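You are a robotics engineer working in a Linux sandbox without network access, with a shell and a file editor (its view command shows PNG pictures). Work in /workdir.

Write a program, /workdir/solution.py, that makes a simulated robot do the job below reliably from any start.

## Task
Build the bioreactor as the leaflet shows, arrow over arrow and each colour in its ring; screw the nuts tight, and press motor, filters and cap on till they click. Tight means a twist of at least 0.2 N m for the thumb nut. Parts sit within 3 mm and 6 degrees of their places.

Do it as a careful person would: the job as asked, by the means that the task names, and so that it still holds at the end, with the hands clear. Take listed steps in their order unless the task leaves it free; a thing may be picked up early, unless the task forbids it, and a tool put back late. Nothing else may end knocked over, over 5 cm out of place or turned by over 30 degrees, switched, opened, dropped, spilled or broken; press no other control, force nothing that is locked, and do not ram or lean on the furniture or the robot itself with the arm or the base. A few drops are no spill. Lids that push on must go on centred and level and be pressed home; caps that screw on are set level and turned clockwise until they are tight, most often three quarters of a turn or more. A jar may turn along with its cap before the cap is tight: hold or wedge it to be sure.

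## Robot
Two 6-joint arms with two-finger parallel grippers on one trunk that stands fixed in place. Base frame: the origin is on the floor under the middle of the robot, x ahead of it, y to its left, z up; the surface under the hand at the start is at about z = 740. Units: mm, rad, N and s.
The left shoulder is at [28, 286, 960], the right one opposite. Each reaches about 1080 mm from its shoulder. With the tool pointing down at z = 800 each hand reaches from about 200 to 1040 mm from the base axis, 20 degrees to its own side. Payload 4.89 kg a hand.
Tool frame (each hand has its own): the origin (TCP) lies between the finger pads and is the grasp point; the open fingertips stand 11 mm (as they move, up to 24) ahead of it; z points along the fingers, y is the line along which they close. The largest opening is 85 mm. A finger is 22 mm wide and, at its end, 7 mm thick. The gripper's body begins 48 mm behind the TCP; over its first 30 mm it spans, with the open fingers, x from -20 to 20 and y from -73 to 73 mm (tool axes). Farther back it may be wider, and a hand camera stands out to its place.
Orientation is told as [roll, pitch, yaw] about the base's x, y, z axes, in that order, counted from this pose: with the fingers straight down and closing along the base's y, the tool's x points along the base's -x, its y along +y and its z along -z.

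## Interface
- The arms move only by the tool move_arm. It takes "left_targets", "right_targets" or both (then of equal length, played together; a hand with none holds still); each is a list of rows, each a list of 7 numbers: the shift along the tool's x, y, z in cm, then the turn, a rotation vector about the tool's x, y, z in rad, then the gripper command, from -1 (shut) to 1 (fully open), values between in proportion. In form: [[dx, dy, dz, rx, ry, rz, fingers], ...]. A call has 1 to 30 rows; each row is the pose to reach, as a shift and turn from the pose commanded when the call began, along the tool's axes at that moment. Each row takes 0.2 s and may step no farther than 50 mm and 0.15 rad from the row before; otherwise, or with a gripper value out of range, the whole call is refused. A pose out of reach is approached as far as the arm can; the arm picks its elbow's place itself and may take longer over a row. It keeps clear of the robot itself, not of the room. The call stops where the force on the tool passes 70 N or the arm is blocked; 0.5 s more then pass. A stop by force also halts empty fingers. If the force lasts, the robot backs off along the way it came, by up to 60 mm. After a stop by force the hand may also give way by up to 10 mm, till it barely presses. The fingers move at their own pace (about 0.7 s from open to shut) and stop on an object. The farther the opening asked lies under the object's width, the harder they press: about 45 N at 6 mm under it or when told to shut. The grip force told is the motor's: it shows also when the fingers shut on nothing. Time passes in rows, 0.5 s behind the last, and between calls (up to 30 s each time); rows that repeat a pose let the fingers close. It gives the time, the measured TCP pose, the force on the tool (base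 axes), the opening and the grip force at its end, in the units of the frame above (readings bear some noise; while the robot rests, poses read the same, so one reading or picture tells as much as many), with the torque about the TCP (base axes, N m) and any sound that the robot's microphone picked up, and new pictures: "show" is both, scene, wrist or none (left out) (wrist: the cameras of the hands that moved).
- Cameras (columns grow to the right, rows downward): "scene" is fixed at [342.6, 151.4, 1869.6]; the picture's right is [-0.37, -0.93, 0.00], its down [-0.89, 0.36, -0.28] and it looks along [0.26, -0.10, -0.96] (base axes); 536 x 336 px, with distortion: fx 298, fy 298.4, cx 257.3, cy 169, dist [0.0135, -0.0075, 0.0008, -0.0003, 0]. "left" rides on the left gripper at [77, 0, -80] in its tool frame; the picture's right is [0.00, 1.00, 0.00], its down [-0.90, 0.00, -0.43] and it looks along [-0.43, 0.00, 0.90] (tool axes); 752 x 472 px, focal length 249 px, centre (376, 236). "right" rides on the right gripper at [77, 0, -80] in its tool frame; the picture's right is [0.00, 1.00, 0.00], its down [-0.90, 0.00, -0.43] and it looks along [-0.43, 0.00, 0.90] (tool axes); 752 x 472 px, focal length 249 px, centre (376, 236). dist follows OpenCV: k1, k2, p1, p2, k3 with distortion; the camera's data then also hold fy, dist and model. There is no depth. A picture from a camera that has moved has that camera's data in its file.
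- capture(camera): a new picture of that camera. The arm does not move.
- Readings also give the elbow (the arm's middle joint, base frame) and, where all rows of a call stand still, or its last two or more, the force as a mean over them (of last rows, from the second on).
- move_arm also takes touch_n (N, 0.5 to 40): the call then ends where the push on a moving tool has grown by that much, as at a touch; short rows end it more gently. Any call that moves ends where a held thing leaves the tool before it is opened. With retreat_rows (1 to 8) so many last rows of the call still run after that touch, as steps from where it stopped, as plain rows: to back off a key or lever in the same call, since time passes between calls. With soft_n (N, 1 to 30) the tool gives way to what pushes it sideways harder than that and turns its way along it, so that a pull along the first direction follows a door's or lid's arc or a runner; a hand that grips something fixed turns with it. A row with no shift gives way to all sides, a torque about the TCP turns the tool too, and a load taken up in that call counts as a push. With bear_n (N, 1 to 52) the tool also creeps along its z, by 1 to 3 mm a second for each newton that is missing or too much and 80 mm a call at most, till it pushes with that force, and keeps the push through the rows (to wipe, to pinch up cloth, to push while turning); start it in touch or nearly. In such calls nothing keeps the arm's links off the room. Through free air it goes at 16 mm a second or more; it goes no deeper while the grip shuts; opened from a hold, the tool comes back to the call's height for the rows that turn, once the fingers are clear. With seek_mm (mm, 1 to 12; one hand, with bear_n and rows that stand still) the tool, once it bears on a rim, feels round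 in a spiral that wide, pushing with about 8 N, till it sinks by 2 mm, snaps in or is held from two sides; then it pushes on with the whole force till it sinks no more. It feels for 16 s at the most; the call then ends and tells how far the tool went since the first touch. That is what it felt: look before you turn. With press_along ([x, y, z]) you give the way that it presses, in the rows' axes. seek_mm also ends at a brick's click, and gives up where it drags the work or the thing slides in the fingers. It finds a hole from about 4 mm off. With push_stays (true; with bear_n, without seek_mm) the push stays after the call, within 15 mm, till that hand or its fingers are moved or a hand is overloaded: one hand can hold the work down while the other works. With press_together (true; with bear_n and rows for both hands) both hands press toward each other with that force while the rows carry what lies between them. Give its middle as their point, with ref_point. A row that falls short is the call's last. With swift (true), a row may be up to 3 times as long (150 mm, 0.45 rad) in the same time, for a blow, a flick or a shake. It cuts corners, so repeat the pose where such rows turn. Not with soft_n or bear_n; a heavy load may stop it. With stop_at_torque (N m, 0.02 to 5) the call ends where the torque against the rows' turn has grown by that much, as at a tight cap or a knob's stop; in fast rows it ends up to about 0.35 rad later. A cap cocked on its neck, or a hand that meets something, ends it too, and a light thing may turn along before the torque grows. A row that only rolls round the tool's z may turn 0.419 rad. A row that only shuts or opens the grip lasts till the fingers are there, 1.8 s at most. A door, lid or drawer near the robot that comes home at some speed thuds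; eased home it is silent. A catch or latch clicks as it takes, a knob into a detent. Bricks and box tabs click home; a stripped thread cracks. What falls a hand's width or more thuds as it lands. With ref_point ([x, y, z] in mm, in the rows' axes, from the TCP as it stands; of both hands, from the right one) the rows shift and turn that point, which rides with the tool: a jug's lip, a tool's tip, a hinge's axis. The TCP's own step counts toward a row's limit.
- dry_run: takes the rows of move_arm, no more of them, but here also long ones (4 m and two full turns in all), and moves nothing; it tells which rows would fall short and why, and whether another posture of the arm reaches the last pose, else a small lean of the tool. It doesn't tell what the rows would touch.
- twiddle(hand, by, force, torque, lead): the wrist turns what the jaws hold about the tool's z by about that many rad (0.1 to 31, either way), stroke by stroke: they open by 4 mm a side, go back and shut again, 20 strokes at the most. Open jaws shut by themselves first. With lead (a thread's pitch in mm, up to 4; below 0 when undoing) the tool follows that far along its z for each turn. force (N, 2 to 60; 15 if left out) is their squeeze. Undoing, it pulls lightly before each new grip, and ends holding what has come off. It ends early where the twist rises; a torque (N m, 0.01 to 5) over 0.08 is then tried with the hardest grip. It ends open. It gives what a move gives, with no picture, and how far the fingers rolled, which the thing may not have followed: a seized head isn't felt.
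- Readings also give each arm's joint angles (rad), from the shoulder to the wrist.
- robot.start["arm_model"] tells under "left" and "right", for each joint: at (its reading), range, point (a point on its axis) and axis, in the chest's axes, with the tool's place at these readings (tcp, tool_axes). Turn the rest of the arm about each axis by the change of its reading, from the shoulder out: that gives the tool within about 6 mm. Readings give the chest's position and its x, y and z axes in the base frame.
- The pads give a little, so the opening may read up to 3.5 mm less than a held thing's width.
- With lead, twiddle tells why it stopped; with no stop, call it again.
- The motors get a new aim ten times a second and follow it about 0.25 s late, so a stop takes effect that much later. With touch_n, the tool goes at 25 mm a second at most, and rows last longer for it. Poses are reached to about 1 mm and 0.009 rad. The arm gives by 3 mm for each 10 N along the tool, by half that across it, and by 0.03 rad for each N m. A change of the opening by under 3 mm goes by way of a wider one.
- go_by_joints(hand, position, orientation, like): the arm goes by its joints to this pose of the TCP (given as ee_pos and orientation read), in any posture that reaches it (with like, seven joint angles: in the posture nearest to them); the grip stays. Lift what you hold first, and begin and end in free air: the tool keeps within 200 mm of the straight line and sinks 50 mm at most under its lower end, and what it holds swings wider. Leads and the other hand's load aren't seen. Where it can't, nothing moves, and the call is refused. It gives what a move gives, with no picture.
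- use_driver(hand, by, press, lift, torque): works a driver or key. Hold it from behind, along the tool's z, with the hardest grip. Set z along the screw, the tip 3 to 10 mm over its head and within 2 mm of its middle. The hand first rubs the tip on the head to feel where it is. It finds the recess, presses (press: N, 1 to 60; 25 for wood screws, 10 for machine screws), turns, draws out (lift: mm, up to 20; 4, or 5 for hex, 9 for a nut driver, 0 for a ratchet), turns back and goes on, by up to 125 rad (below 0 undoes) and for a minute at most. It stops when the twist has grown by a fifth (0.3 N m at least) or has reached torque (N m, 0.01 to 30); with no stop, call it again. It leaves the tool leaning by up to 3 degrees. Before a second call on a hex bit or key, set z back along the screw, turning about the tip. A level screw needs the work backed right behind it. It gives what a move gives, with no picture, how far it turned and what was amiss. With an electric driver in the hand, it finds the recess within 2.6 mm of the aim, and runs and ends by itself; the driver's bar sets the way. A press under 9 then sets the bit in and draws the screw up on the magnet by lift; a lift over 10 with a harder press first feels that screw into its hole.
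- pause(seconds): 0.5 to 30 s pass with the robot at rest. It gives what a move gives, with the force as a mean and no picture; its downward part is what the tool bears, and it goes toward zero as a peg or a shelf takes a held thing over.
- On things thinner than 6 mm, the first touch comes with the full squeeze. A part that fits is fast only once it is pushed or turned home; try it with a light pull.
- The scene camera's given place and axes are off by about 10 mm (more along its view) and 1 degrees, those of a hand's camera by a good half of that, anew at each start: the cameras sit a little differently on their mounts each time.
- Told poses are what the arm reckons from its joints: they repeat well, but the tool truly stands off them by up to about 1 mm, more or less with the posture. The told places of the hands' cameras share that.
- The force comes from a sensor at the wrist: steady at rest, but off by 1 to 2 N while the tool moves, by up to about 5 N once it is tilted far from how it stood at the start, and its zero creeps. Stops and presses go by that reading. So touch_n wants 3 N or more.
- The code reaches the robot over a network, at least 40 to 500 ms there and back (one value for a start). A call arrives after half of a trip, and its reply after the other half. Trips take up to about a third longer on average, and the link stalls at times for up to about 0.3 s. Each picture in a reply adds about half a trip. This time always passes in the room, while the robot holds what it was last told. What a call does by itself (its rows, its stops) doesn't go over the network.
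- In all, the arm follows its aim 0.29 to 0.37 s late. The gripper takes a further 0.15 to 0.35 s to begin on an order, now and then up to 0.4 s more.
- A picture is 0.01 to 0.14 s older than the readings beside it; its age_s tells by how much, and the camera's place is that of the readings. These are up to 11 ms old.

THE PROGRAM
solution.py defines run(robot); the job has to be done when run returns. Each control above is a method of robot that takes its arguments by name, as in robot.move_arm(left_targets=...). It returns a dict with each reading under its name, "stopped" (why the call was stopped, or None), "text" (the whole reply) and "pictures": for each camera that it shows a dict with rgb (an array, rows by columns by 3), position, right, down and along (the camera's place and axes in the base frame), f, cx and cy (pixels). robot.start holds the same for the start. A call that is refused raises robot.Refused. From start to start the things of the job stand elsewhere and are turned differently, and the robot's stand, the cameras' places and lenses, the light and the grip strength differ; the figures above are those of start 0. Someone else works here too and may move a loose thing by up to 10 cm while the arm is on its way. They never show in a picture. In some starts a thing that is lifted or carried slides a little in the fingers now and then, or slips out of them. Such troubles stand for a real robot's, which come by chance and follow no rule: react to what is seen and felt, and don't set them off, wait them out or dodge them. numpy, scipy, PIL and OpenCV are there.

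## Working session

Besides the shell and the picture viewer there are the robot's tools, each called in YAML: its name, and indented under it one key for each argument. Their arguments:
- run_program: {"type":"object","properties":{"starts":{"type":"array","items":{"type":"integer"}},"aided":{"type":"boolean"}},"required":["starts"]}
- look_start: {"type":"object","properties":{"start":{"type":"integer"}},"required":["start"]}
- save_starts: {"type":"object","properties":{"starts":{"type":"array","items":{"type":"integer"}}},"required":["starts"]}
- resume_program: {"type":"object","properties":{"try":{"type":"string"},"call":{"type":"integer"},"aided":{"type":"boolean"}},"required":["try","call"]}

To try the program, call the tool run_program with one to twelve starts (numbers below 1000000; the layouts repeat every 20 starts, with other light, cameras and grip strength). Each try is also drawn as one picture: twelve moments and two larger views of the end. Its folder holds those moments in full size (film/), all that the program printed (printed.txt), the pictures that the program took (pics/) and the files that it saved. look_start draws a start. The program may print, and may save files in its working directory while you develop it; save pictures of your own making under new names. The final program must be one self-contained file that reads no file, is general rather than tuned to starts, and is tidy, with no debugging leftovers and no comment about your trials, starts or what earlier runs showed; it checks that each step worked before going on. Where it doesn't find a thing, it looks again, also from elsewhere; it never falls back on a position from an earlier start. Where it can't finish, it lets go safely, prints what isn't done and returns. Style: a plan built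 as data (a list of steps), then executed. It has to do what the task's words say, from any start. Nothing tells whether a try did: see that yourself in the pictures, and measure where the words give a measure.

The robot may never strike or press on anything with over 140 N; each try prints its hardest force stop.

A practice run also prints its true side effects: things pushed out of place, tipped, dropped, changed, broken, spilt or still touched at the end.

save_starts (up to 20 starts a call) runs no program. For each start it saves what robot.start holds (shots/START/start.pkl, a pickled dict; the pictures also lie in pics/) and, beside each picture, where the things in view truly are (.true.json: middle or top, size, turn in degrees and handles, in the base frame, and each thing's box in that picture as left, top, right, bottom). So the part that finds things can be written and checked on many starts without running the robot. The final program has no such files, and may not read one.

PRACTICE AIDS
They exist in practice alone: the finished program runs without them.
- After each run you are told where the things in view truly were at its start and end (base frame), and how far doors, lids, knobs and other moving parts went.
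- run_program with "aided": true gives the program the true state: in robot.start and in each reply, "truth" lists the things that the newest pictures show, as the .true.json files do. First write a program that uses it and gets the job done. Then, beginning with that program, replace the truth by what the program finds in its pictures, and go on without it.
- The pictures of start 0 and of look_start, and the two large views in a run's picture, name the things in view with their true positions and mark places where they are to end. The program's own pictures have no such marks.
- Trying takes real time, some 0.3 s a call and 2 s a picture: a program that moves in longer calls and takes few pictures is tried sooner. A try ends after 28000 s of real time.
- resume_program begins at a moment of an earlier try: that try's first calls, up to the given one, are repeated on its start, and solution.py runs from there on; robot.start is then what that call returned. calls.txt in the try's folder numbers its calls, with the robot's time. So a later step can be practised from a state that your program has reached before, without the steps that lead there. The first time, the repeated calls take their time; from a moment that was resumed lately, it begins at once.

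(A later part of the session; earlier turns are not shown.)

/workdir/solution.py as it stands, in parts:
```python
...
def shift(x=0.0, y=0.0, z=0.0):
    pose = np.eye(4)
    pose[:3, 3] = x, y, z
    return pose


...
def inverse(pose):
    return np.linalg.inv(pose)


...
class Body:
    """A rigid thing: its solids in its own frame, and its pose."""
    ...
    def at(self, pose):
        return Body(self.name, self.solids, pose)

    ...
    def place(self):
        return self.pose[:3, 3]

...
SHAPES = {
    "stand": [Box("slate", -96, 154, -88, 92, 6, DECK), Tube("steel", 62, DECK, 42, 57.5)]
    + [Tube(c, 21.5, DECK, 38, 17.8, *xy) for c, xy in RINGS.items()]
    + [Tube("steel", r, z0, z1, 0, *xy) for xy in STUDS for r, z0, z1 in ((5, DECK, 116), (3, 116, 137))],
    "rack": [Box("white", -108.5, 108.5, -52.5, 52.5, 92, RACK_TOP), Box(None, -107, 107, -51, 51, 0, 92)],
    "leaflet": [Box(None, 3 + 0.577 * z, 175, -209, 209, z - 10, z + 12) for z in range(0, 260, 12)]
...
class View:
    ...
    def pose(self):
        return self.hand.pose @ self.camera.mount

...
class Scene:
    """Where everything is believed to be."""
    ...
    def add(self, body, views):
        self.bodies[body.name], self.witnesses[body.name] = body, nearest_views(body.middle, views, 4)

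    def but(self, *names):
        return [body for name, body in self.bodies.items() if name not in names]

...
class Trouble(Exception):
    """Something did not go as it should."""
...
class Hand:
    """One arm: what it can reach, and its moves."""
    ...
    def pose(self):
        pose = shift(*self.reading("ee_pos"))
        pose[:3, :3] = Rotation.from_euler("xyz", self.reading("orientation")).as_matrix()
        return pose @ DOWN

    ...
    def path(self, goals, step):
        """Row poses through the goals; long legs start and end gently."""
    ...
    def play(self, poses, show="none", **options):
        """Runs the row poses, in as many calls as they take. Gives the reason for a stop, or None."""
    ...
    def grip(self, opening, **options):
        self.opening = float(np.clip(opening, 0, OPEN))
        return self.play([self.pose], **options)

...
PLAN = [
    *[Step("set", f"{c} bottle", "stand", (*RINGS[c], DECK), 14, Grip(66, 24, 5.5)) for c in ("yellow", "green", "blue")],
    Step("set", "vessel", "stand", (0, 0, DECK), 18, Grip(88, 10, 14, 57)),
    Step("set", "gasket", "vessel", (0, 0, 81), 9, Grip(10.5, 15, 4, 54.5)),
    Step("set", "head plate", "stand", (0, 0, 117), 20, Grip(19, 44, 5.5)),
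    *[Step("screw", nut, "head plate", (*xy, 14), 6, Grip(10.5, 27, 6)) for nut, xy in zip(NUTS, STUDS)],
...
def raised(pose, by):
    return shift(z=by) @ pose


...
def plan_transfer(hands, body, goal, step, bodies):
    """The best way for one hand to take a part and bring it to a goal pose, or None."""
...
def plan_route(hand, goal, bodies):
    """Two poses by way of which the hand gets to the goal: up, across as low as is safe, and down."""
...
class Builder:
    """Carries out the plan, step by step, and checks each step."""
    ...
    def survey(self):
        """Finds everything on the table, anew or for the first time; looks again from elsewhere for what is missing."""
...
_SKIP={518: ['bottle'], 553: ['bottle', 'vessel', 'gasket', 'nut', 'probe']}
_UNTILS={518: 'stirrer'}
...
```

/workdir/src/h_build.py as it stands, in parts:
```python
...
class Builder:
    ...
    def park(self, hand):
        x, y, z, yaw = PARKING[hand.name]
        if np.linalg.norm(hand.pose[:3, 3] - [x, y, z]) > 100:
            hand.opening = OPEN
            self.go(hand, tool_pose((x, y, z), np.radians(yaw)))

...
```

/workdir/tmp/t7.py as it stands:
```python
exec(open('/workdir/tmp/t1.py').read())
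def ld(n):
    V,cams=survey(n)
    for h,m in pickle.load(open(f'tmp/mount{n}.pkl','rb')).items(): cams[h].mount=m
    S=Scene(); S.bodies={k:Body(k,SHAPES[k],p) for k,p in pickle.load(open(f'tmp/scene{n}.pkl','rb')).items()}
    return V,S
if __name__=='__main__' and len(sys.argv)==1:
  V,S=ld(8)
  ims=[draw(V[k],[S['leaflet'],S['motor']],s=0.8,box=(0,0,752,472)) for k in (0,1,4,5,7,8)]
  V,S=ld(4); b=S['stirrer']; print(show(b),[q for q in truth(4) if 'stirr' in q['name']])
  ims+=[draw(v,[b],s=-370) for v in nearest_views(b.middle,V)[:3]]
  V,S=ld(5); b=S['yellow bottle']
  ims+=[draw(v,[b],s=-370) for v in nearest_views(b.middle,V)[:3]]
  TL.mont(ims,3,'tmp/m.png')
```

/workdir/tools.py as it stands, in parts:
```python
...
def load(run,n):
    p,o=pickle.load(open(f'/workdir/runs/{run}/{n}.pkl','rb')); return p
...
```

```bash
cd /workdir && cat src/d_vision.py src/e_find.py
```

```text
# ----------------------------------------------------------------------------- pictures

HUES = dict(red=(4, 14), yellow=(46, 13), green=(135, 32), blue=(216, 20), purple=(280, 26), tan=(36, 12))
TINTS = (*HUES, "dark", "white")
FLAT = np.array([30, 30, 0.01, 1e-5, 1e-5, 0.2])
FREE = np.array([10, 10, 10, 0.2, 0.2, 0.2])


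class Camera:
    """A hand camera: its pose in the tool frame, first as told and then as calibration finds it."""

    def __init__(self, picture, tool):
        told = shift(*picture["position"])
        told[:3, :3] = Rotation.from_matrix(np.array([picture[k] for k in ("right", "down", "along")]).T).as_matrix()
        self.mount = inverse(tool) @ told
        self.grey = None


class View:
    """One picture of a hand camera, with the hand as it stood."""

    def __init__(self, picture, camera, hand):
        self.rgb = picture["rgb"]
        self.f, self.centre = picture["f"], np.array([picture["cx"], picture["cy"]])
        self.camera, self.hand = camera, hand
        self.maps = {}

    @property
    def pose(self):
        return self.hand.pose @ self.camera.mount

    @property
    def eye(self):
        return self.pose[:3, 3]

    def pixels(self, points):
        pose = self.pose
        q = (points - pose[:3, 3]) @ pose[:3, :3]
        return self.centre + self.f * q[..., :2] / np.maximum(q[..., 2:], 1e-3)

    def inside(self, uv, margin=5):
        return np.all((uv > margin) & (uv < np.array(self.rgb.shape[1::-1]) - 1 - margin), -1)

    def shows(self, points, others=(), grow=1.5):
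        """Which points are in the picture and hidden neither by the hand nor by other bodies."""
        seen = self.inside(self.pixels(points))
        eye = self.eye
        for body in [self.hand, *others]:
            if seen.any() and body.name != "vessel":
                seen[seen] = ~body.hides(eye, points[seen], grow)
        return seen

    def table_pixels(self):
        x, y = np.meshgrid(np.arange(450, 1000, 12.0), np.arange(-550, 550, 12.0))
        points = np.c_[x.ravel(), y.ravel(), np.full(x.size, TABLE)]
        uv = self.pixels(points[self.shows(points)]).astype(int)
        return self.rgb[uv[:, 1], uv[:, 0]]

    @cached_property
    def smooth(self):
        """The picture, slightly blurred, with the table's grey at 1 in every channel."""
        return cv2.GaussianBlur(self.rgb.astype(np.float32) / self.camera.grey, (0, 0), 0.7)

    def open_pixels(self, bodies, cell):
        """For each pixel: 1 where none of the bodies shows, else 0."""
        height, width = self.rgb.shape[:2]
        uv = np.stack(np.meshgrid(np.arange(cell / 2, width, cell), np.arange(cell / 2, height, cell)), -1)
        rays = np.dstack([(uv - self.centre) / self.f, np.ones(uv.shape[:2])])
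        eye, far = self.eye, carry(self.pose, 1500 * rays.reshape(-1, 3))
        mask = np.ones(len(far), np.uint8)
        for body in bodies:
            mask[body.hides(eye, far, 3.0)] = 0
        return cv2.resize(mask.reshape(uv.shape[:2]), (width, height), interpolation=cv2.INTER_NEAREST)

    @cached_property
    def free(self):
        return self.open_pixels([self.hand], 8)

    def likeness(self, colour):
        """For each pixel, from 0 to 255, how much it looks like this colour."""
        if colour not in self.maps:
            hue, saturation, value = cv2.split(cv2.cvtColor(self.smooth, cv2.COLOR_RGB2HSV))
            if colour in HUES:
                middle, width = HUES[colour]
                like = ramp(abs((hue - middle + 180) % 360 - 180), 1.5 * width, width) * ramp(value * saturation, 0.05, 0.12)
                if colour == "tan":
                    like *= ramp(saturation, 0.15, 0.25) * ramp(saturation, 0.68, 0.55)
                else:
                    like *= ramp(saturation, *((0.4, 0.55) if colour == "yellow" else (0.25, 0.42)))
            elif colour == "white":
                like = ramp(value, 0.85, 1.15) * ramp(saturation, 0.3, 0.18)
            elif colour == "glass":
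                like = ramp(np.hypot(*np.gradient(value)), 0.008, 0.03)
            else:
                like = ramp(value, 0.75, 0.55) * ramp(value * saturation, 0.2, 0.12)
            self.maps[colour] = (like * 255).astype(np.uint8) * self.free
        return self.maps[colour]


def sample(image, uv):
    uv = uv.astype(np.float32)
    return cv2.remap(image, uv[..., 0], uv[..., 1], cv2.INTER_LINEAR, borderMode=cv2.BORDER_REPLICATE)


def visible_edges(body, view, others):
    """Edge points of the body that the view shows: own frame, pixels, and normals in the picture."""
    eye = view.eye
    scale = np.linalg.norm(body.middle - eye) / view.f
    own, along = body.outline(eye, 3 * scale)
    points = carry(body.pose, own)
    if body.name == "gripper":
        seen = view.inside(view.pixels(points))
    else:
        seen = view.shows(points, [b for b in others if b.name != body.name])
    if body.name not in ("vessel", "gripper") and seen.any():
        seen[seen] = ~body.hides(eye, points[seen], -0.25)
    points, along = points[seen], along[seen] @ body.pose[:3, :3].T
    uv = view.pixels(points)
    tangent = unit(view.pixels(points + 0.1 * along) - uv)
    return own[seen], uv, tangent[:, ::-1] * [1, -1]


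def contrast(view, uv, normal, offsets):
    """The picture's contrast across edges, at offsets (pixels) along their normals."""
    at = uv[:, None] + offsets[:, None] * normal[:, None]
    across, along = 0.6 * normal[:, None], normal[:, None, ::-1] * [1, -1]
    step = sum(sample(view.smooth, at + k * along + across) - sample(view.smooth, at + k * along - across)
               for k in (-1, 0, 1))
    return np.linalg.norm(step, axis=2) / 3


Match = namedtuple("Match", "body view own normal target weight")


def match_edges(body, view, others, reach):
    """Pairs the body's edge points with the picture's edges within reach (pixels)."""
    own, uv, normal = visible_edges(body, view, others)
    if len(own) < 6:
        return None
    offsets = np.arange(-reach - 0.5, reach + 0.6, 0.5)
    strength = contrast(view, uv, normal, offsets)
    left, mid, right = strength[:, :-2], strength[:, 1:-1], strength[:, 2:]
    peaks = mid * ((mid >= left) & (mid > right))
    best = np.argmax(np.sqrt(peaks) * np.exp(-0.5 * (offsets[1:-1] / reach) ** 2), 1)
    pick = np.arange(len(own)), best
    bend = np.minimum(left[pick] + right[pick] - 2 * mid[pick], -1e-6)
    offset = offsets[best + 1] + np.clip(0.25 * (left[pick] - right[pick]) / bend, -0.25, 0.25)
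    faint = 0.35 if body.name == "vessel" else 1.0
    weight = ramp(peaks[pick], 0.025 * faint, 0.15 * faint)
    return Match(body, view, own, normal, np.sum(uv * normal, 1) + offset, weight)


def misfit(match):
    points = carry(match.body.pose, match.own)
    return np.sum(match.view.pixels(points) * match.normal, 1) - match.target, points


def fit(bodies, views, others=(), freedom=FLAT, reaches=(4, 2.5, 1.5), pivot=None, calibrate=False):
    """Moves the bodies, and with calibrate the cameras' mounts, until edges and pictures agree.

    freedom gives the expected size of the shift and turn along each axis of the base, or of the pivot frame.
    """
    cameras = list(dict.fromkeys(v.camera for v in views)) if calibrate else []
    slot = {id(thing): slice(6 * k, 6 * k + 6) for k, thing in enumerate([*bodies, *cameras])}
    prior = np.diag(np.concatenate([freedom] * len(bodies) + [[8, 8, 8, 0.015, 0.015, 0.015]] * len(cameras)) ** -2.0)
    if pivot is not None:
        lever = np.eye(6)
        lever[:3, 3:] = np.cross(np.eye(3), bodies[0].place - pivot[:3, 3])
        lever = np.kron(np.eye(2), pivot[:3, :3].T) @ lever
        prior = lever.T @ prior @ lever
    for body in bodies:
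        spin = np.r_[0, 0, 0, 1e4 * body.round * body.pose[:3, 2]]
        prior[slot[id(body)], slot[id(body)]] += np.outer(spin, spin)
    moved = np.zeros(len(prior))
    for reach in reaches:
        pairs = [(b, v, others) for v in views for b in bodies] + [(v.hand, v, ()) for v in views if calibrate]
        matches = [m for m in (match_edges(*pair, reach) for pair in pairs) if m]
        for _ in range(4):
            system, pull = prior.copy(), -prior @ moved
            for m in matches:
                error, points = misfit(m)
                axes = m.view.pose[:3, :3]
                q = (points - m.view.eye) @ axes
                g = m.view.f / q[:, 2:] * np.c_[m.normal, -np.sum(m.normal * q[:, :2], 1) / q[:, 2]]
                blocks = {id(m.body): np.c_[g @ axes.T, np.cross(points - m.body.place, g @ axes.T)],
                          id(m.view.camera): -np.c_[g, np.cross(q, g)]}
                blocks = [(slot[key], block) for key, block in blocks.items() if key in slot]
                weight = m.weight / (1 + (error / (0.3 * reach)) ** 2) ** 2
                for rows, a in blocks:
                    pull[rows] -= a.T @ (weight * error)
                    for columns, b in blocks:
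                        system[rows, columns] += a.T @ (weight[:, None] * b)
            step = np.linalg.solve(system, pull)
            moved += step
            for body in bodies:
                body.pose = nudged(body.pose, step[slot[id(body)]])
            for camera in cameras:
                part = step[slot[id(camera)]]
                camera.mount = camera.mount @ shift(*part[:3]) @ turn(*part[3:])


def prepare_camera(views):
    """From one camera's views of the table: its grey, and a first correction of its mount by the open fingers."""
    view = views[0]
    colours = np.vstack([v.table_pixels() for v in views]).astype(np.float32)
    low, high = np.percentile(colours.sum(1), [45, 80])
    view.camera.grey = colours[(colours.sum(1) >= low) & (colours.sum(1) <= high)].mean(0)
    mean = np.mean([np.sqrt(v.rgb.mean(2, dtype=np.float32)) for v in views], 0)
    slopes = np.dstack(np.gradient(cv2.GaussianBlur(mean, (0, 0), 2.0))[::-1])
    own, _, normal = visible_edges(view.hand, view, ())
    points = carry(inverse(view.camera.mount), own)
    offsets = np.mgrid[-22:23:1.5, -22:23:1.5, -22:23:1.5].reshape(3, -1).T
    q = points - offsets[:, None]
    across = np.sum(sample(slopes, view.centre + view.f * q[..., :2] / q[..., 2:]) * normal, 2)
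    view.camera.mount = view.camera.mount @ shift(*offsets[np.sqrt(abs(across)).sum(1).argmax()])


# ----------------------------------------------------------------------------- finding things

WORKSPACE = np.array([[340.0, -660.0], [1140.0, 700.0]])


class Mosaic:
    """Several views laid over each other on level slices, where a thing is sharp at its own height only."""

    def __init__(self, views, ignored=(), area=WORKSPACE, cell=2.5):
        self.views, self.cell, self.corner = views, cell, area[0]
        self.masks = [view.free * view.open_pixels(ignored, 4) for view in views]
        self.x, self.y = np.meshgrid(*[np.arange(*area[:, k], cell, dtype=np.float32) for k in (0, 1)])
        self.slices = {}

    def slice(self, colour, z):
        if (colour, z) not in self.slices:
            total, weights = np.zeros_like(self.x), np.full_like(self.x, 0.05)
            for view, mask in zip(self.views, self.masks):
                eye, axes = view.eye.astype(np.float32), view.pose[:3, :3]
                lens = np.array([[view.f, 0, view.centre[0]], [0, view.f, view.centre[1]], [0, 0, 1]])
                warp = lens @ axes.T @ np.c_[self.cell * np.eye(3, 2), np.r_[self.corner, TABLE + z] - eye]
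                both = cv2.warpPerspective(cv2.merge([view.likeness(colour) * mask, 255 * mask]), warp, self.x.shape[::-1],
                                           flags=cv2.INTER_LINEAR | cv2.WARP_INVERSE_MAP)
                offset = self.x - eye[0], self.y - eye[1], np.float32(TABLE + z) - eye[2]
                ahead = sum(o * float(a) for o, a in zip(offset, axes[:, 2])) > 20
                weight = ahead * (160000 / (sum(o * o for o in offset) + 40000)) ** 2 / 255
                total += weight * both[..., 0]
                weights += weight * both[..., 1]
            self.slices[colour, z] = total / weights
        return self.slices[colour, z]

    def response(self, mark):
        n = int(mark.outer / self.cell) + 1
        r = self.cell * np.hypot(*np.mgrid[-n:n + 1, -n:n + 1])
        kernel = ramp(r, mark.inner - 1.5, mark.inner + 1) * ramp(r, mark.outer + 1.5, mark.outer - 1)
        return cv2.filter2D(self.slice(mark.colour, round(mark.z)), -1, mark.weight * kernel / kernel.sum())

    def candidates(self, marks, yaws=(0.0,), count=6):
        """The level poses at which the marks show best, with their scores."""
        spots = {}
        for mark in marks:
            spots[mark.x, mark.y] = spots.get((mark.x, mark.y), 0) + self.response(mark)
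        best, best_yaw = np.full_like(self.x, -9), np.zeros_like(self.x)
        for yaw in yaws:
            score = sum(cv2.warpAffine(image, np.c_[np.eye(2), -carry(turn(z=yaw), [*xy, 0])[:2] / self.cell], image.shape[::-1])
                        for xy, image in spots.items())
            best_yaw[score > best] = yaw
            best = np.maximum(best, score)
        best /= sum(max(m.weight, 0) for m in marks)
        found = []
        for _ in range(count):
            at = np.unravel_index(best.argmax(), best.shape)
            found.append((best[at], shift(self.x[at], self.y[at], TABLE) @ turn(z=best_yaw[at])))
            best[np.hypot(self.x - self.x[at], self.y - self.y[at]) < 18] = -9
        return found


@lru_cache(maxsize=None)
def solid_skin(solid):
    return Body("solid", [solid]).skin(4)


def colour_support(body, views, others, colours=TINTS):
    """How much of the body's coloured surface shows its colour in the views."""
    total = count = 0.0
    for solid in body.solids:
        if isinstance(solid, Tube) and solid.colour in colours:
            points = carry(body.pose, solid_skin(solid))
            for view in views:
                seen = points[view.shows(points, [b for b in others if b.name != body.name])]
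                seen = seen[~body.hides(view.eye, seen, -0.3)] if len(seen) else seen
                if len(seen):
                    weight = (300 / np.linalg.norm(body.middle - view.eye)) ** 2
                    total += weight * sample(view.likeness(solid.colour), view.pixels(seen)[None]).sum(dtype=float) / 255
                    count += weight * len(seen)
    return total / (count + 2)


def edge_support(body, views, others):
    """How much of the body's outline lies on edges of the views, and how many points tell."""
    matches = [m for m in (match_edges(body, view, others, 2) for view in views) if m]
    count = sum(len(m.weight) for m in matches)
    return sum(m.weight @ ramp(abs(misfit(m)[0]), 1.4, 0.7) for m in matches) / (count + 5), count


def tumbled(body, views, seed, key):
    """The poses, near a seed for the middle of its key solid, in which a body's colours fit the views best."""
    rng = np.random.default_rng(0)
    centre = np.array([0, 0, (key.z0 + key.z1) / 2])
    skins = [(s.colour if s.colour in TINTS else "glass", solid_skin(s) - centre) for s in body.solids if s.colour]
    skins = [(colour, points[rng.choice(len(points), 40)]) for colour, points in skins]
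    places, axes = seed + rng.normal(0, 3, (1200, 3)), unit(rng.normal(size=(1200, 3)))
    for spread in (1, 0.6, 0.4, 0.25, 0.15):
        across = unit(np.cross(UP, axes))
        frames = np.stack([np.cross(across, axes), across, axes], 1)
        score = 0.0
        for colour, own in skins:
            points = places[:, None] + own @ frames
            pixels = [view.pixels(points) for view in views]
            like = sum(sample(v.likeness(colour), uv) / 255 for v, uv in zip(views, pixels))
            seen = sum(sample(v.free, uv) * v.inside(uv) for v, uv in zip(views, pixels))
            score += (1 + (colour == key.colour)) * np.mean(np.minimum(like, seen) / (seen + 0.3), 1)
            score -= 0.05 * np.maximum(TABLE - 2 - points[..., 2].min(1), 0)
        best = np.argsort(-score)[:30]
        pose = shift(*places[best[0]])
        pose[:3, :3] = frames[best[0]].T
        best = np.repeat(best, 15)
        places = places[best] + rng.normal(0, 4 * spread, (len(best), 3))
        axes = unit(axes[best] + rng.normal(0, 0.2 * spread, (len(best), 3)))
    return [pose @ turn(y=flip) @ shift(*-centre) for flip in (0, np.pi)]


class Scene:
    """Where everything is believed to be."""

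    def __init__(self):
        self.bodies, self.witnesses = {}, {}

    def __getitem__(self, name):
        return self.bodies[name]

    def add(self, body, views):
        self.bodies[body.name], self.witnesses[body.name] = body, nearest_views(body.middle, views, 4)

    def but(self, *names):
        return [body for name, body in self.bodies.items() if name not in names]

    def trust(self, body, views):
        """From 0 to 1, how well the views bear out a body's outline and colours."""
        others = self.but(body.name)
        edges = edge_support(body, views, others)[0]
        if not any(isinstance(s, Tube) and s.colour in TINTS for s in body.solids):
            return edges
        return min(edges, 0.2 + colour_support(body, views, others))

    def impossible(self, body, slack):
        """Whether a body would reach into the table or another thing by more than slack."""
        core = carry(body.pose, part_skin(body.name))
        if body.name != "leaflet" and core[:, 2].min() < TABLE - 2 * slack:
            return True
        return any(other.gap(core).min() < -slack for other in self.but(body.name))

    def best(self, name, poses, views, freedom, enough=0.66, slack=4):
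        """The best borne out of a part's possible poses after fitting, with its trust."""
        ranked = [(0.0, None)]
        for pose in poses:
            body = Body(name, SHAPES[name], pose)
            near = nearest_views(body.middle, views)
            if near and not self.impossible(body, 2 * slack):
                fit([body], near, self.but(name), freedom, (5, 3, 2, 1.5))
                ranked.append((0.0 if self.impossible(body, slack) else self.trust(body, near), body))
                if ranked[-1][0] > enough:
                    break
        return max(ranked, key=first)

    def find_standing(self, name, mosaic):
        marks = MARKS[name]
        turning = any(m.x or m.y for m in marks)
        found = mosaic.candidates(marks, np.radians(np.arange(0, 360, 3)) if turning else (0.0,), 3 if turning else 12)
        return self.best(name, [pose for score, pose in found if score > 0.15], mosaic.views, FLAT)

    def find_fallen(self, name, mosaic):
        body = Body(name, SHAPES[name])
        key = max((s for s in body.solids if s.colour in TINTS),
                  key=lambda s: (s.colour in HUES, s.r * (s.z1 - s.z0 + 5)))
        seeds = [(score, pose[:3, 3] + z * UP) for z in (12, 30, 55, 85, 115, 140, 165)
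                 for score, pose in mosaic.candidates(spot(key.colour, key.bore * (key.bore > 9), key.r, z), count=8)]
        poses, tried = [], []
        for score, seed in sorted(seeds, key=lambda entry: -entry[0]):
            free = all(other.gap(seed[None])[0] > 3 for other in self.but(name))
            if free and score > 0.2 and len(tried) < 6 and all(np.linalg.norm(seed - t) > 35 for t in tried):
                tried.append(seed)
                poses += tumbled(body, nearest_views(seed, mosaic.views), seed, key)
        trust, body = self.best(name, poses, mosaic.views, FREE)
        return self.polished(body, mosaic.views) if body else (trust, body)

    def polished(self, body, views):
        """The best of several fits of a tilted body from slightly different beginnings, with its trust."""
        steps = np.random.default_rng(0).normal(0, [1, 1, 1, 0.07, 0.07, 0.07], (12, 6))
        top = shift(z=0.75 * body.high[2])
        poses = [body.pose] + [nudged(body.pose @ top, step) @ inverse(top) for step in steps]
        return self.best(body.name, poses, views, FREE, enough=1)


def nearest_views(point, views, count=6):
    showing = [view for view in views if view.shows(point[None])[0]]
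    return sorted(showing, key=lambda view: np.linalg.norm(view.eye - point))[:count]
```

```bash
cd /workdir && cat dev.py tmp/p1.py lg tools.py tmp/sub.py; ls runs tmp; nproc; free -g
```

```text
import glob,sys,pickle,os
sys.path.insert(0,'/workdir')
import tools as TL
_src=''.join(open(f).read() for f in sorted(glob.glob('/workdir/src/*.py')))
open('/workdir/tmp/all_src.py','w').write(_src)
exec(compile(_src,'/workdir/tmp/all_src.py','exec'))
np.set_printoptions(precision=2,suppress=True,linewidth=170)
MOUNT=np.eye(4); MOUNT[:3,3]=[77,0,-80]
_a=np.arcsin(0.43); MOUNT[:3,:3]=np.array([[0,1,0],[-np.cos(_a),0,-np.sin(_a)],[-np.sin(_a),0,np.cos(_a)]]).T
def hand_pose(o,h):
    T=shift(*o[h+'_ee_pos']); T[:3,:3]=Rotation.from_euler('xyz',o[h+'_orientation']).as_matrix()@np.diag([-1.,1,-1]); return T
def mk(p,cam,o,h): return View(p,cam,gripper(o[h+'_gripper_width'],hand_pose(o,h)))
def dm(c):
    T=inverse(MOUNT)@c.mount; return np.r_[T[:3,3],1000*rotvec(T)]
def draw(v,bodies,others=(),s=3,box=None,pad=15):
    E=[visible_edges(b,v,others)[1] for b in bodies]
    U=np.vstack(E)
    if box is None:
        if not len(U): return np.zeros((50,50,3),np.uint8)
        lo=np.maximum(U.min(0)-pad,0).astype(int); hi=(U.max(0)+pad).astype(int); box=(*lo,*hi)
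    im=v.rgb[box[1]:box[3],box[0]:box[2],::-1]
    if s<0: s=-s/max(im.shape[:2])
    im=cv2.resize((255*(im/255.)**0.8).astype(np.uint8),None,fx=s,fy=s,interpolation=cv2.INTER_CUBIC)
    for u in U:
        q=(u-box[:2]+0.5)*s-0.5; cv2.circle(im,(int(round(q[0])),int(round(q[1]))),1,(255,255,0),-1)
    return im
def show(b): return f"{b.name}: {b.place} yaw {np.degrees(heading(b.pose)):.2f} lean {np.degrees(lean(b.pose)):.2f}"
def replies(run):
    out=[]
    with open(f'/workdir/runs/{run}/replies.pkl','rb') as f:
        while True:
            try: n,name,k,o=pickle.load(f)
            except EOFError: break
            for p in o['pictures'].values(): p['rgb']=cv2.imdecode(p['rgb'],1)
            out.append((n,name,k,o))
    return out
class Replay:
    """Fake robot that plays back a run's replies."""
    Refused=ValueError
    def __init__(s,run):
        s.R=replies(run); s.start=s.R[0][3]; s.i=0
    def __getattr__(s,name):
        def call(**k):
            s.i+=1; return s.R[s.i][3]
        return call
def state(run,n):
    st=pickle.load(open(f'/workdir/runs/{run}/state_{n:04d}.pkl','rb'))
    S=Scene(); S.bodies={k:Body(k,SHAPES[k],np.array(p)) for k,p in st['poses'].items()}
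    class C: pass
    cams={}
    for h,(m,g,_) in st['cams'].items():
        c=C(); c.mount=m; c.grey=g; cams[h]=c
    return S,cams
def viewof(R,n,cams):
    o=[r for r in R if r[0]==n][0][3]; h=[c for c in o['pictures'] if c!='scene'][0]
    return mk(o['pictures'][h],cams[h],o,h)
def poseof(R,n,h): return hand_pose([r for r in R if r[0]==n][0][3],h)
import sys; sys.argv.append('x')
exec(open('/workdir/tmp/t7.py').read())
class R: pass
r=R(); r.start=pickle.load(open('shots/0/start.pkl','rb'))
H=[Hand(r,'left'),Hand(r,'right')]
for n in map(int,sys.argv[1:-1]):
    S=Scene(); S.bodies={k:Body(k,SHAPES[k],p) for k,p in pickle.load(open(f'tmp/scene{n}.pkl','rb')).items()}
    out=[]; t=time.time()
    for st in PLAN:
        goal=S[st.base].pose@shift(*st.seat)
        w=plan_transfer(H,S[st.part],goal,st,S.but(st.part))
        if w is None: out.append(f'**{st.part}:NONE')
        else:
            p=np.degrees(np.arcsin(w.grasp[0,2]))
            out.append(f"{st.part[:6]}:{w.hand.name[0]}{w.cost:.0f}"+(f"p{p:.0f}" if abs(p)>1 else ''))
        S.bodies[st.part]=S[st.part].at(goal)
    print(n,round(time.time()-t),S['stand'].place[:2].round(),' '.join(out))
#!/bin/bash
# lg RUN [from-pattern]  : compact log
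python3 - "$@" <<'PY'
import sys,re
L=open(f'/workdir/runs/{sys.argv[1]}/calls.log').read().split('\n')
a=sys.argv[2] if len(sys.argv)>2 else ''; b=sys.argv[3] if len(sys.argv)>3 else None
i=next((k for k,l in enumerate(L) if a in l),0); j=next((k for k,l in enumerate(L) if k>i and b and b in l),len(L))
for l in L[i:j]:
    if 'w=85.' in l and 'STOP' not in l: continue
    if '>> confirm' in l and float(re.search(r' (\d\.\d+) ',l).group(1))>0.45: continue
    l=l.replace('stopped in row ','').replace('the force on the tool changed by as much as was asked','touch').replace('show=wrist ','P ').replace('np.float64','')
    l=re.sub(r'\((left|right) hand\): ','',l); l=re.sub(r'press_along=\[[^]]*\] ','',l); l=re.sub(r' +',' ',l)
    l=re.sub(r'T=\[[^,]*,[^,]*,([^]]*)\]',r'Tz=\1',l)
    print(l[:290])
PY
import pickle,numpy as np,cv2,sys
def load(run,n):
    p,o=pickle.load(open(f'/workdir/runs/{run}/{n}.pkl','rb')); return p
def mont(ims,cols,out,labels=None):
    ims=[i.copy() for i in ims]
    if labels:
        for i,l in zip(ims,labels): cv2.putText(i,str(l),(5,20),0,0.6,(0,255,255),2)
    h=max(i.shape[0] for i in ims); w=max(i.shape[1] for i in ims)
    ims=[cv2.copyMakeBorder(i,0,h-i.shape[0],0,w-i.shape[1],0) for i in ims]
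    while len(ims)%cols: ims.append(ims[0]*0)
    cv2.imwrite(out,np.vstack([np.hstack(ims[r:r+cols]) for r in range(0,len(ims),cols)]))
def crops(run,names,out,box=(226,100,526,350),s=2.2,cols=2,flip=True):
    ims=[]
    for n in names:
        im=load(run,n)['rgb'][box[1]:box[3],box[0]:box[2],::-1]
        if flip: im=im[::-1,::-1]
        ims.append(cv2.resize(im,None,fx=s,fy=s,interpolation=cv2.INTER_CUBIC))
    mont(ims,cols,out,names)
from scipy.spatial.transform import Rotation as Rot
def pose(p,m):
    R=np.array([p['right'],p['down'],p['along']]).T
    u,_,vt=np.linalg.svd(R); R=u@vt
    return p['position']+R@m[:3], R@Rot.from_rotvec(m[3:6]).as_matrix()
def proj(p,m,X):
    c,R=pose(p,m); q=(np.asarray(X,float)-c)@R
    return np.stack([p['cx']+p['f']*q[...,0]/q[...,2],p['cy']+p['f']*q[...,1]/q[...,2]],-1)
def plane(p,m,O,U,V,ur,vr,s,grid=5):
    u=np.arange(ur[0],ur[1],1/s); v=np.arange(vr[1],vr[0],-1/s)
    X=np.array(O,float)+u[None,:,None]*np.array(U)+v[:,None,None]*np.array(V)
    uv=proj(p,m,X).astype(np.float32)
    im=cv2.remap(p['rgb'][:,:,::-1].copy(),uv[...,0],uv[...,1],cv2.INTER_CUBIC)
    im=(255*(im/255.)**0.75).astype(np.uint8)
    if grid:
        for a in range(int(np.ceil(ur[0]/grid))*grid,int(ur[1]),grid):
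            x=int(round((a-ur[0])*s))
            for b in range(int(np.ceil(vr[0]/grid))*grid,int(vr[1]),grid):
                y=int(round((vr[1]-b)*s)); cv2.circle(im,(x,y),1,(255,255,0) if a and b else (0,0,255),-1)
            if a%(2*grid)==0: cv2.putText(im,str(a),(x-8,im.shape[0]-3),0,0.35,(0,255,255),1)
        for b in range(int(np.ceil(vr[0]/grid))*grid,int(vr[1]),grid):
            if b%(2*grid)==0: cv2.putText(im,str(b),(1,int(round((vr[1]-b)*s))+3),0,0.35,(0,255,255),1)
    return im
def side(p,m,xy,z0,ur,vr,s,grid=5):
    c,R=pose(p,m); d=np.array([xy[0]-c[0],xy[1]-c[1],0]); d/=np.linalg.norm(d)
    return plane(p,m,[xy[0],xy[1],z0],[d[1],-d[0],0],[0,0,1],ur,vr,s,grid)
def top(p,m,xy,z,yaw,ur,vr,s,grid=5):
    a=np.radians(yaw)
    return plane(p,m,[xy[0],xy[1],z],[np.cos(a),np.sin(a),0],[-np.sin(a),np.cos(a),0],ur,vr,s,grid)
def tri(obs):
    A=np.zeros((3,3)); b=np.zeros(3)
    for p,m,uv in obs:
        c,R=pose(p,m); d=R@np.array([(uv[0]-p['cx'])/p['f'],(uv[1]-p['cy'])/p['f'],1]); d/=np.linalg.norm(d)
        M=np.eye(3)-np.outer(d,d); A+=M; b+=M@c
    X=np.linalg.solve(A,b)
    return X,[np.round(proj(p,m,X)-uv,1) for p,m,uv in obs]
ML=np.array([1.083,-2.91,5.97,-.0093,.0056,-.0071])
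MR=np.array([-2.55,1.75,-2.75,.0076,.0055,.0019])
def sub(p,a,b,c=1):
    p='/workdir/src/'+p if '/' not in p and p[1]=='_' else p
    s=open(p).read(); assert a in s,(p,a); open(p,'w').write(s.replace(a,b) if c==0 else s.replace(a,b,c))
def between(p,a,b,new):
    p='/workdir/src/'+p
    s=open(p).read(); i=s.index(a); j=s.index(b,i) if b else len(s); open(p,'w').write(s[:i]+new+s[j:])
runs:
002_start1
003_start0
004_start0
005_start0
006_start0
006_start1
006_start2
006_start3
006_start4
006_start5
006_start6
006_start7
006_start8
006_start9
007_start0
008_start0
009_start0
010_start0
011_start0
012_start0
013_start1
013_start2
013_start5

tmp:
a.png
a.py
all_src.py
b.png
ba.py
c.png
d.png
e.png
e1.py
ed1.py
ed2.py
leaf_140.png
leaf_140_0.png
leaf_140_1.png
leaf_140_2.png
leaf_215.png
leaf_215_0.png
leaf_215_1.png
leaf_215_2.png
leaf_60.png
leaf_60_0.png
leaf_60_1.png
leaf_60_2.png
m.png
m0.pkl
m0.png
m1.png
meas.py
meas2.py
mont.py
mount0.pkl
mount1.pkl
mount2.pkl
mount3.pkl
mount4.pkl
mount5.pkl
mount6.pkl
mount7.pkl
mount8.pkl
mount9.pkl
p1.py
r0.png
r1.png
r1.py
r2.png
scene0.pkl
scene1.pkl
scene2.pkl
scene3.pkl
scene4.pkl
scene5.pkl
scene6.pkl
scene7.pkl
scene8.pkl
scene9.pkl
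src_013
sub.py
t1.py
t2.py
t3.py
t4.py
t5.py
t6.py
t7.py
t8.py
t9.py
v1.py
v2.py
w0.pkl
2
               total        used        free      shared  buff/cache   available
Mem:               3           0           3           0           0           3
Swap:              0           0           0
```

```bash
cd /workdir && cat > devlog.py <<'EOF'
# ---- development wrapper (not part of the final program)
import pickle as _pk, base64 as _b64, traceback as _tb, time as _time
class _Log:
    def __init__(s,r):
        s._r=r; s.start=r.start; s.Refused=r.Refused; s.n=_N0; s.f=open('calls.log','w'); s.p=open('replies.pkl','wb'); s.keep(None,None,r.start)
    def keep(s,name,k,o):
        o=dict(o); o['pictures']={c:{**p,'rgb':cv2.imencode('.png',p['rgb'])[1]} for c,p in (o.get('pictures') or {}).items()}
        _pk.dump((s.n,name,k,o),s.p); s.p.flush()
    def __getattr__(s,name):
        fn=getattr(s._r,name)
        def call(**k):
            if _time.time()-_T0>_WALL: note('WATCHDOG'); raise SystemError('wall')
            o=fn(**k); s.n+=1; s.keep(name,k,o)
            h=k.get('hand') or k.get('camera') or ('left' if 'left_targets' in k else 'right')
            opt=' '.join(f'{a}={np.round(b,2) if isinstance(b,(list,float)) else b}' for a,b in k.items() if not a.endswith('_targets') and b!='none')
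            rows=k.get(h+'_targets')
            line=f"#{s.n} {name if name!='move_arm' else ''}{h[0]} {opt}"
            if rows: line+=f" n={len(rows)} {[round(v,2) for v in rows[-1]]}".replace(', ',',').replace('-0.0,','0,').replace('0.0,','0,')
            if h+'_ee_pos' in o:
                line+=f" -> t={o['time']} p={o[h+'_ee_pos']} o={o[h+'_orientation']} F={o[h+'_force']} T={o[h+'_torque']} w={o[h+'_gripper_width']} g={o[h+'_grip_force']}".replace(', ',',')
                ex=[l for l in o['text'].split('\n') if l and not l.startswith(('left_','right_','time','chest','left joints','right joints','pictures','stopped'))]
                if o['stopped']: line+=f" STOP={o['stopped'].split(';')[0]}"
                if ex: line+=f" {ex}"
            s.f.write(line+'\n'); s.f.flush()
            return o
        return call
def print(*a): note('PRINT',*a); __builtins__['print'](*a) if isinstance(__builtins__,dict) else __builtins__.print(*a)
def note(*a):
    _LOG.f.write('   >> '+' '.join(str(x) for x in a)+'\n'); _LOG.f.flush()
def _save(self,part):
    st=dict(n=_LOG.n,part=part,poses={k:b.pose for k,b in self.scene.bodies.items()},built=list(self.built),rests=list(self.rests),cams={h.name:(h.camera.mount,h.camera.grey,h.opening) for h in self.hands})
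    _pk.dump(st,open(f'state_{_LOG.n:04d}.pkl','wb')); note('STATE',_LOG.n,part,'cpu',round(_time.process_time()),'wall',round(_time.time()-_T0))
_survey=Builder.survey
def _survey2(self):
    if self.scene.bodies: _save(self,'survey')
    return _survey(self)
Builder.survey=_survey2
_do=Builder.do
def _do2(self,step):
    if any(w in step.part for w in _SKIP.get(_KEY,_SKIP.get(None,()))): return
    if step.part in self.built: return
    _save(self,step.part)
    if step.part==_UNTIL or step.part==_UNTILS.get(_KEY): raise SystemError('until')
    return _do(self,step)
Builder.do=_do2
_insert=Builder.insert
_DROPPED=set()
def _insert2(self,hand,step,seat):
    for w in _DROP.get(_KEY,_DROP.get(None,())):
        w,_,share=w.partition('@')
        if w in step.part and step.part not in _DROPPED:
            _DROPPED.add(step.part)
            tool=raised(self.scene[step.base].pose@seat@inverse(hand.load.pose),step.entry+16)
            self.park(next(o for o in self.hands if o is not hand))
            poses=hand.path([*plan_route(hand,tool,self.scene.but(step.part)),tool],45)
            k=max(1,int(len(poses)*float(share or 0.3))); note('DEV DROP',step.part,k,len(poses))
            hand.play(poses[:k]); hand.load=None; hand.grip(hand.width+14); hand.grip(0)
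            raise Trouble(f'the {step.part} was dropped for practice')
    return _insert(self,hand,step,seat)
Builder.insert=_insert2
_init=Builder.__init__
def _init2(self,robot):
    if _STATE:
        st=_pk.loads(_b64.b64decode(_STATE)); robot.start={**st['start'],**{k:v for k,v in robot.start.items() if k!='pictures'},'pictures':st['start']['pictures']}
    _init(self,robot); globals()['_B']=self
    if _STATE:
        self.scene.bodies={k:Body(k,SHAPES[k],np.array(p)) for k,p in st['poses'].items()}; self.built=st['built']; self.rests=[np.array(p) for p in st['rests']]
        for h in self.hands:
            m,g,h.opening=st['cams'][h.name]; h.camera.mount=np.array(m); h.camera.grey=np.array(g,np.float32); h.reply={**h.reply,'pictures':{}}
        if _RESURVEY: self.survey()
Builder.__init__=_init2
_run=run
def run(robot):
    global _LOG,_T0,_KEY
    _KEY=tuple(round(v) for v in robot.start['left_ee_pos'][:2])
    _T0=_time.time()
    np.set_printoptions(precision=3,suppress=True,linewidth=170)
    _LOG=_Log(robot)
    try: _run(_LOG)
    except SystemError: pass
    except Exception: note(_tb.format_exc()); print(_tb.format_exc()[-600:])
    note('END wall',round(_time.time()-_T0))
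EOF
cat > mk.py <<'EOF'
"""mk.py [until[N]=PART] [skip[N]=a,b] [drop[N]=a@0.3,b] [wall=S] [resume=RUN:CALL] [extra=file]  -> development solution.py"""
import sys,glob,pickle,base64,numpy as np
a=dict(x.split('=',1) for x in sys.argv[1:])
s=''.join(open(f).read() for f in sorted(glob.glob('/workdir/src/*.py')))
state=None; n0=0
if 'resume' in a:
    run,n=a['resume'].split(':'); n0=int(n)
    st=pickle.load(open(f'/workdir/runs/{run}/state_{int(a.get("state",n0)):04d}.pkl','rb'))
    s0=pickle.load(open('/workdir/shots/0/start.pkl','rb'))
    def plain(x):
        if isinstance(x,np.ndarray): return x.tolist()
        if isinstance(x,dict): return {k:plain(v) for k,v in x.items()}
        if isinstance(x,(list,tuple)): return [plain(v) for v in x]
        return x
    st['start']={'arm_model':s0['arm_model'],'chest position':s0['chest position'],'pictures':{c:{k:v for k,v in p.items() if k!='rgb'} for c,p in s0['pictures'].items()}}
    state=base64.b64encode(pickle.dumps(plain(st))).decode()
key=lambda n: tuple(round(v) for v in pickle.load(open(f'/workdir/shots/{n}/start.pkl','rb'))['left_ee_pos'][:2]) if n else None
tab=lambda w,f: {key(k[len(w):]):f(v) for k,v in a.items() if k.startswith(w)}
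s+=f"\n_SKIP={tab('skip',lambda v:v.split(','))}\n_DROP={tab('drop',lambda v:v.split(','))}\n_UNTILS={tab('until',str)}\n_WALL={int(a.get('wall',4500))}\n"
if 'extra' in a: s+='\n'+open(a['extra']).read()
s+=f"\n_STATE={state!r}\n_N0={n0}\n_UNTIL={a.get('until')!r}\n_RESURVEY={'resurvey' in a or (state is not None and st['part']=='survey')}\n"+open('/workdir/devlog.py').read()
open('/workdir/solution.py','w').write(s)
compile(s,'solution.py','exec')
EOF
cat > tmp/p1.py <<'EOF'
import sys,time
exec(open('/workdir/dev.py').read())
class R: pass
r=R(); r.start=pickle.load(open('shots/0/start.pkl','rb'))
H=[Hand(r,'right'),Hand(r,'left')]
for n in map(int,sys.argv[1:]):
    S=Scene(); S.bodies={k:Body(k,SHAPES[k],p) for k,p in pickle.load(open(f'tmp/scene{n}.pkl','rb')).items()}
    out=[]; t=time.time()
    for st in PLAN:
        if not st.grip: continue
        goal=S[st.base].pose@shift(*st.seat)
        w=plan_transfer(H,S[st.part],goal,st,S.but(st.part))
        if w is None: out.append(f'**{st.part}:NONE')
        else:
            p=np.degrees(np.arcsin(w.grasp[0,2]))
            out.append(f"{st.part[:6]}:{w.hand.name[0]}{w.cost:.0f}"+(f"p{p:.0f}" if abs(p)>1 else ''))
        S.bodies[st.part]=S[st.part].at(goal@shift(z=-st.entry) if st.action=='screw' else goal)
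    print(n,round(time.time()-t),S['stand'].place[:2].round(),' '.join(out),flush=True)
EOF
python3 -m pyflakes <(cat src/*.py) 2>&1 | head; python3 tmp/p1.py 0 1 2 3 4 5 6 7 8 9
```

```text
python3.13: No module named pyflakes
0 32 [678. -50.] yellow:r2 green :r3 blue b:r3 vessel:l2 gasket:r11 head p:l3 nut 1:l4 nut 2:r4 nut 3:r4 stirre:r4 temper:r7 oxygen:r11 acidit:r10 sampli:r15 sparge:r14 conden:r3 motor:l2 cap:r14p12 air fi:r9 exhaus:r4
1 34 [777.  47.] yellow:r2 green :r3 blue b:r2 vessel:l2 gasket:l11 head p:l3 nut 1:l6 nut 2:l5 nut 3:r5 stirre:r7 temper:r8 oxygen:r11 acidit:r12 sampli:r20p12 sparge:r19p12 conden:r5p12 motor:r3 cap:l16 air fi:l7 exhaus:r11p12
2 35 [728. -10.] yellow:r2 green :r2 blue b:r2 vessel:l2 gasket:l11 head p:l2 nut 1:l5 nut 2:l9 nut 3:r5 stirre:r5 temper:r7 oxygen:r10 acidit:r10 sampli:r15 sparge:r15 conden:r3 motor:r2 cap:r13p12 air fi:r8 exhaus:r4
3 45 [828.  13.] yellow:r2 green :r4 blue b:r2 vessel:l2 gasket:l11 head p:l4 nut 1:r21p12 nut 2:l5 nut 3:r5 stirre:r10p24 temper:r10p12 oxygen:r12 acidit:r12p12 sampli:r21p12 sparge:r23p12 conden:r6p12 motor:l5 cap:r29p24 air fi:l8 exhaus:r8p12
4 32 [757.   5.] yellow:r5p12 green :r7p12 blue b:r5 vessel:l2 gasket:l11 head p:l2 nut 1:l5 nut 2:r4 nut 3:r6 stirre:l16p36 temper:r8 oxygen:r11 acidit:r10 sampli:r16 sparge:r14 conden:r4 motor:l2 cap:r16 air fi:l7 exhaus:r5
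5 27 [714. -30.] yellow:r2 green :r2 blue b:r2 vessel:l2 gasket:l11 head p:l2 nut 1:r5 nut 2:l5 nut 3:r6 stirre:r5 temper:r7 oxygen:r10 acidit:r10 sampli:r15 sparge:r15 conden:r3 motor:r3 cap:r13p12 air fi:r8 exhaus:r4
6 29 [646.  14.] yellow:l2 green :r2 blue b:r2 vessel:l2 gasket:r11 head p:l3 nut 1:l4 nut 2:l6 nut 3:r4 stirre:r4 temper:r7 oxygen:r10 acidit:r10 sampli:r15 sparge:r14 conden:r3 motor:r2 cap:r13p12 air fi:r7 exhaus:r4
7 27 [719.  49.] yellow:r2 green :r2 blue b:r2 vessel:l2 gasket:l11 head p:l3 nut 1:l5 nut 2:r5 nut 3:r5 stirre:r6 temper:r7 oxygen:r11 acidit:r11 sampli:r16 sparge:r16 conden:r4 motor:l2 cap:r14p12 air fi:l7 exhaus:l5
8 26 [760.  45.] yellow:r2 green :r2 blue b:r2 vessel:l2 gasket:l11 head p:l3 nut 1:l9 nut 2:r9p12 nut 3:r5 stirre:r7p12 temper:r8 oxygen:r11 acidit:r11 sampli:r17 sparge:r17 conden:r6 motor:l3 cap:r22p24 air fi:l9 exhaus:r6p12
9 29 [633.  60.] yellow:l2 green :r4 blue b:r3 vessel:l2 gasket:l11 head p:l3 nut 1:l4 nut 2:r12 nut 3:l4 stirre:r4 temper:r7 oxygen:r11 acidit:r10 sampli:r15 sparge:r14 conden:r3 motor:l2 cap:l13p12 air fi:r8 exhaus:l4
```

```bash
cd /workdir && python3 mk.py skip3=nut,bottle skip4=nut,bottle wall=3000
```

```text
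(no output)
```

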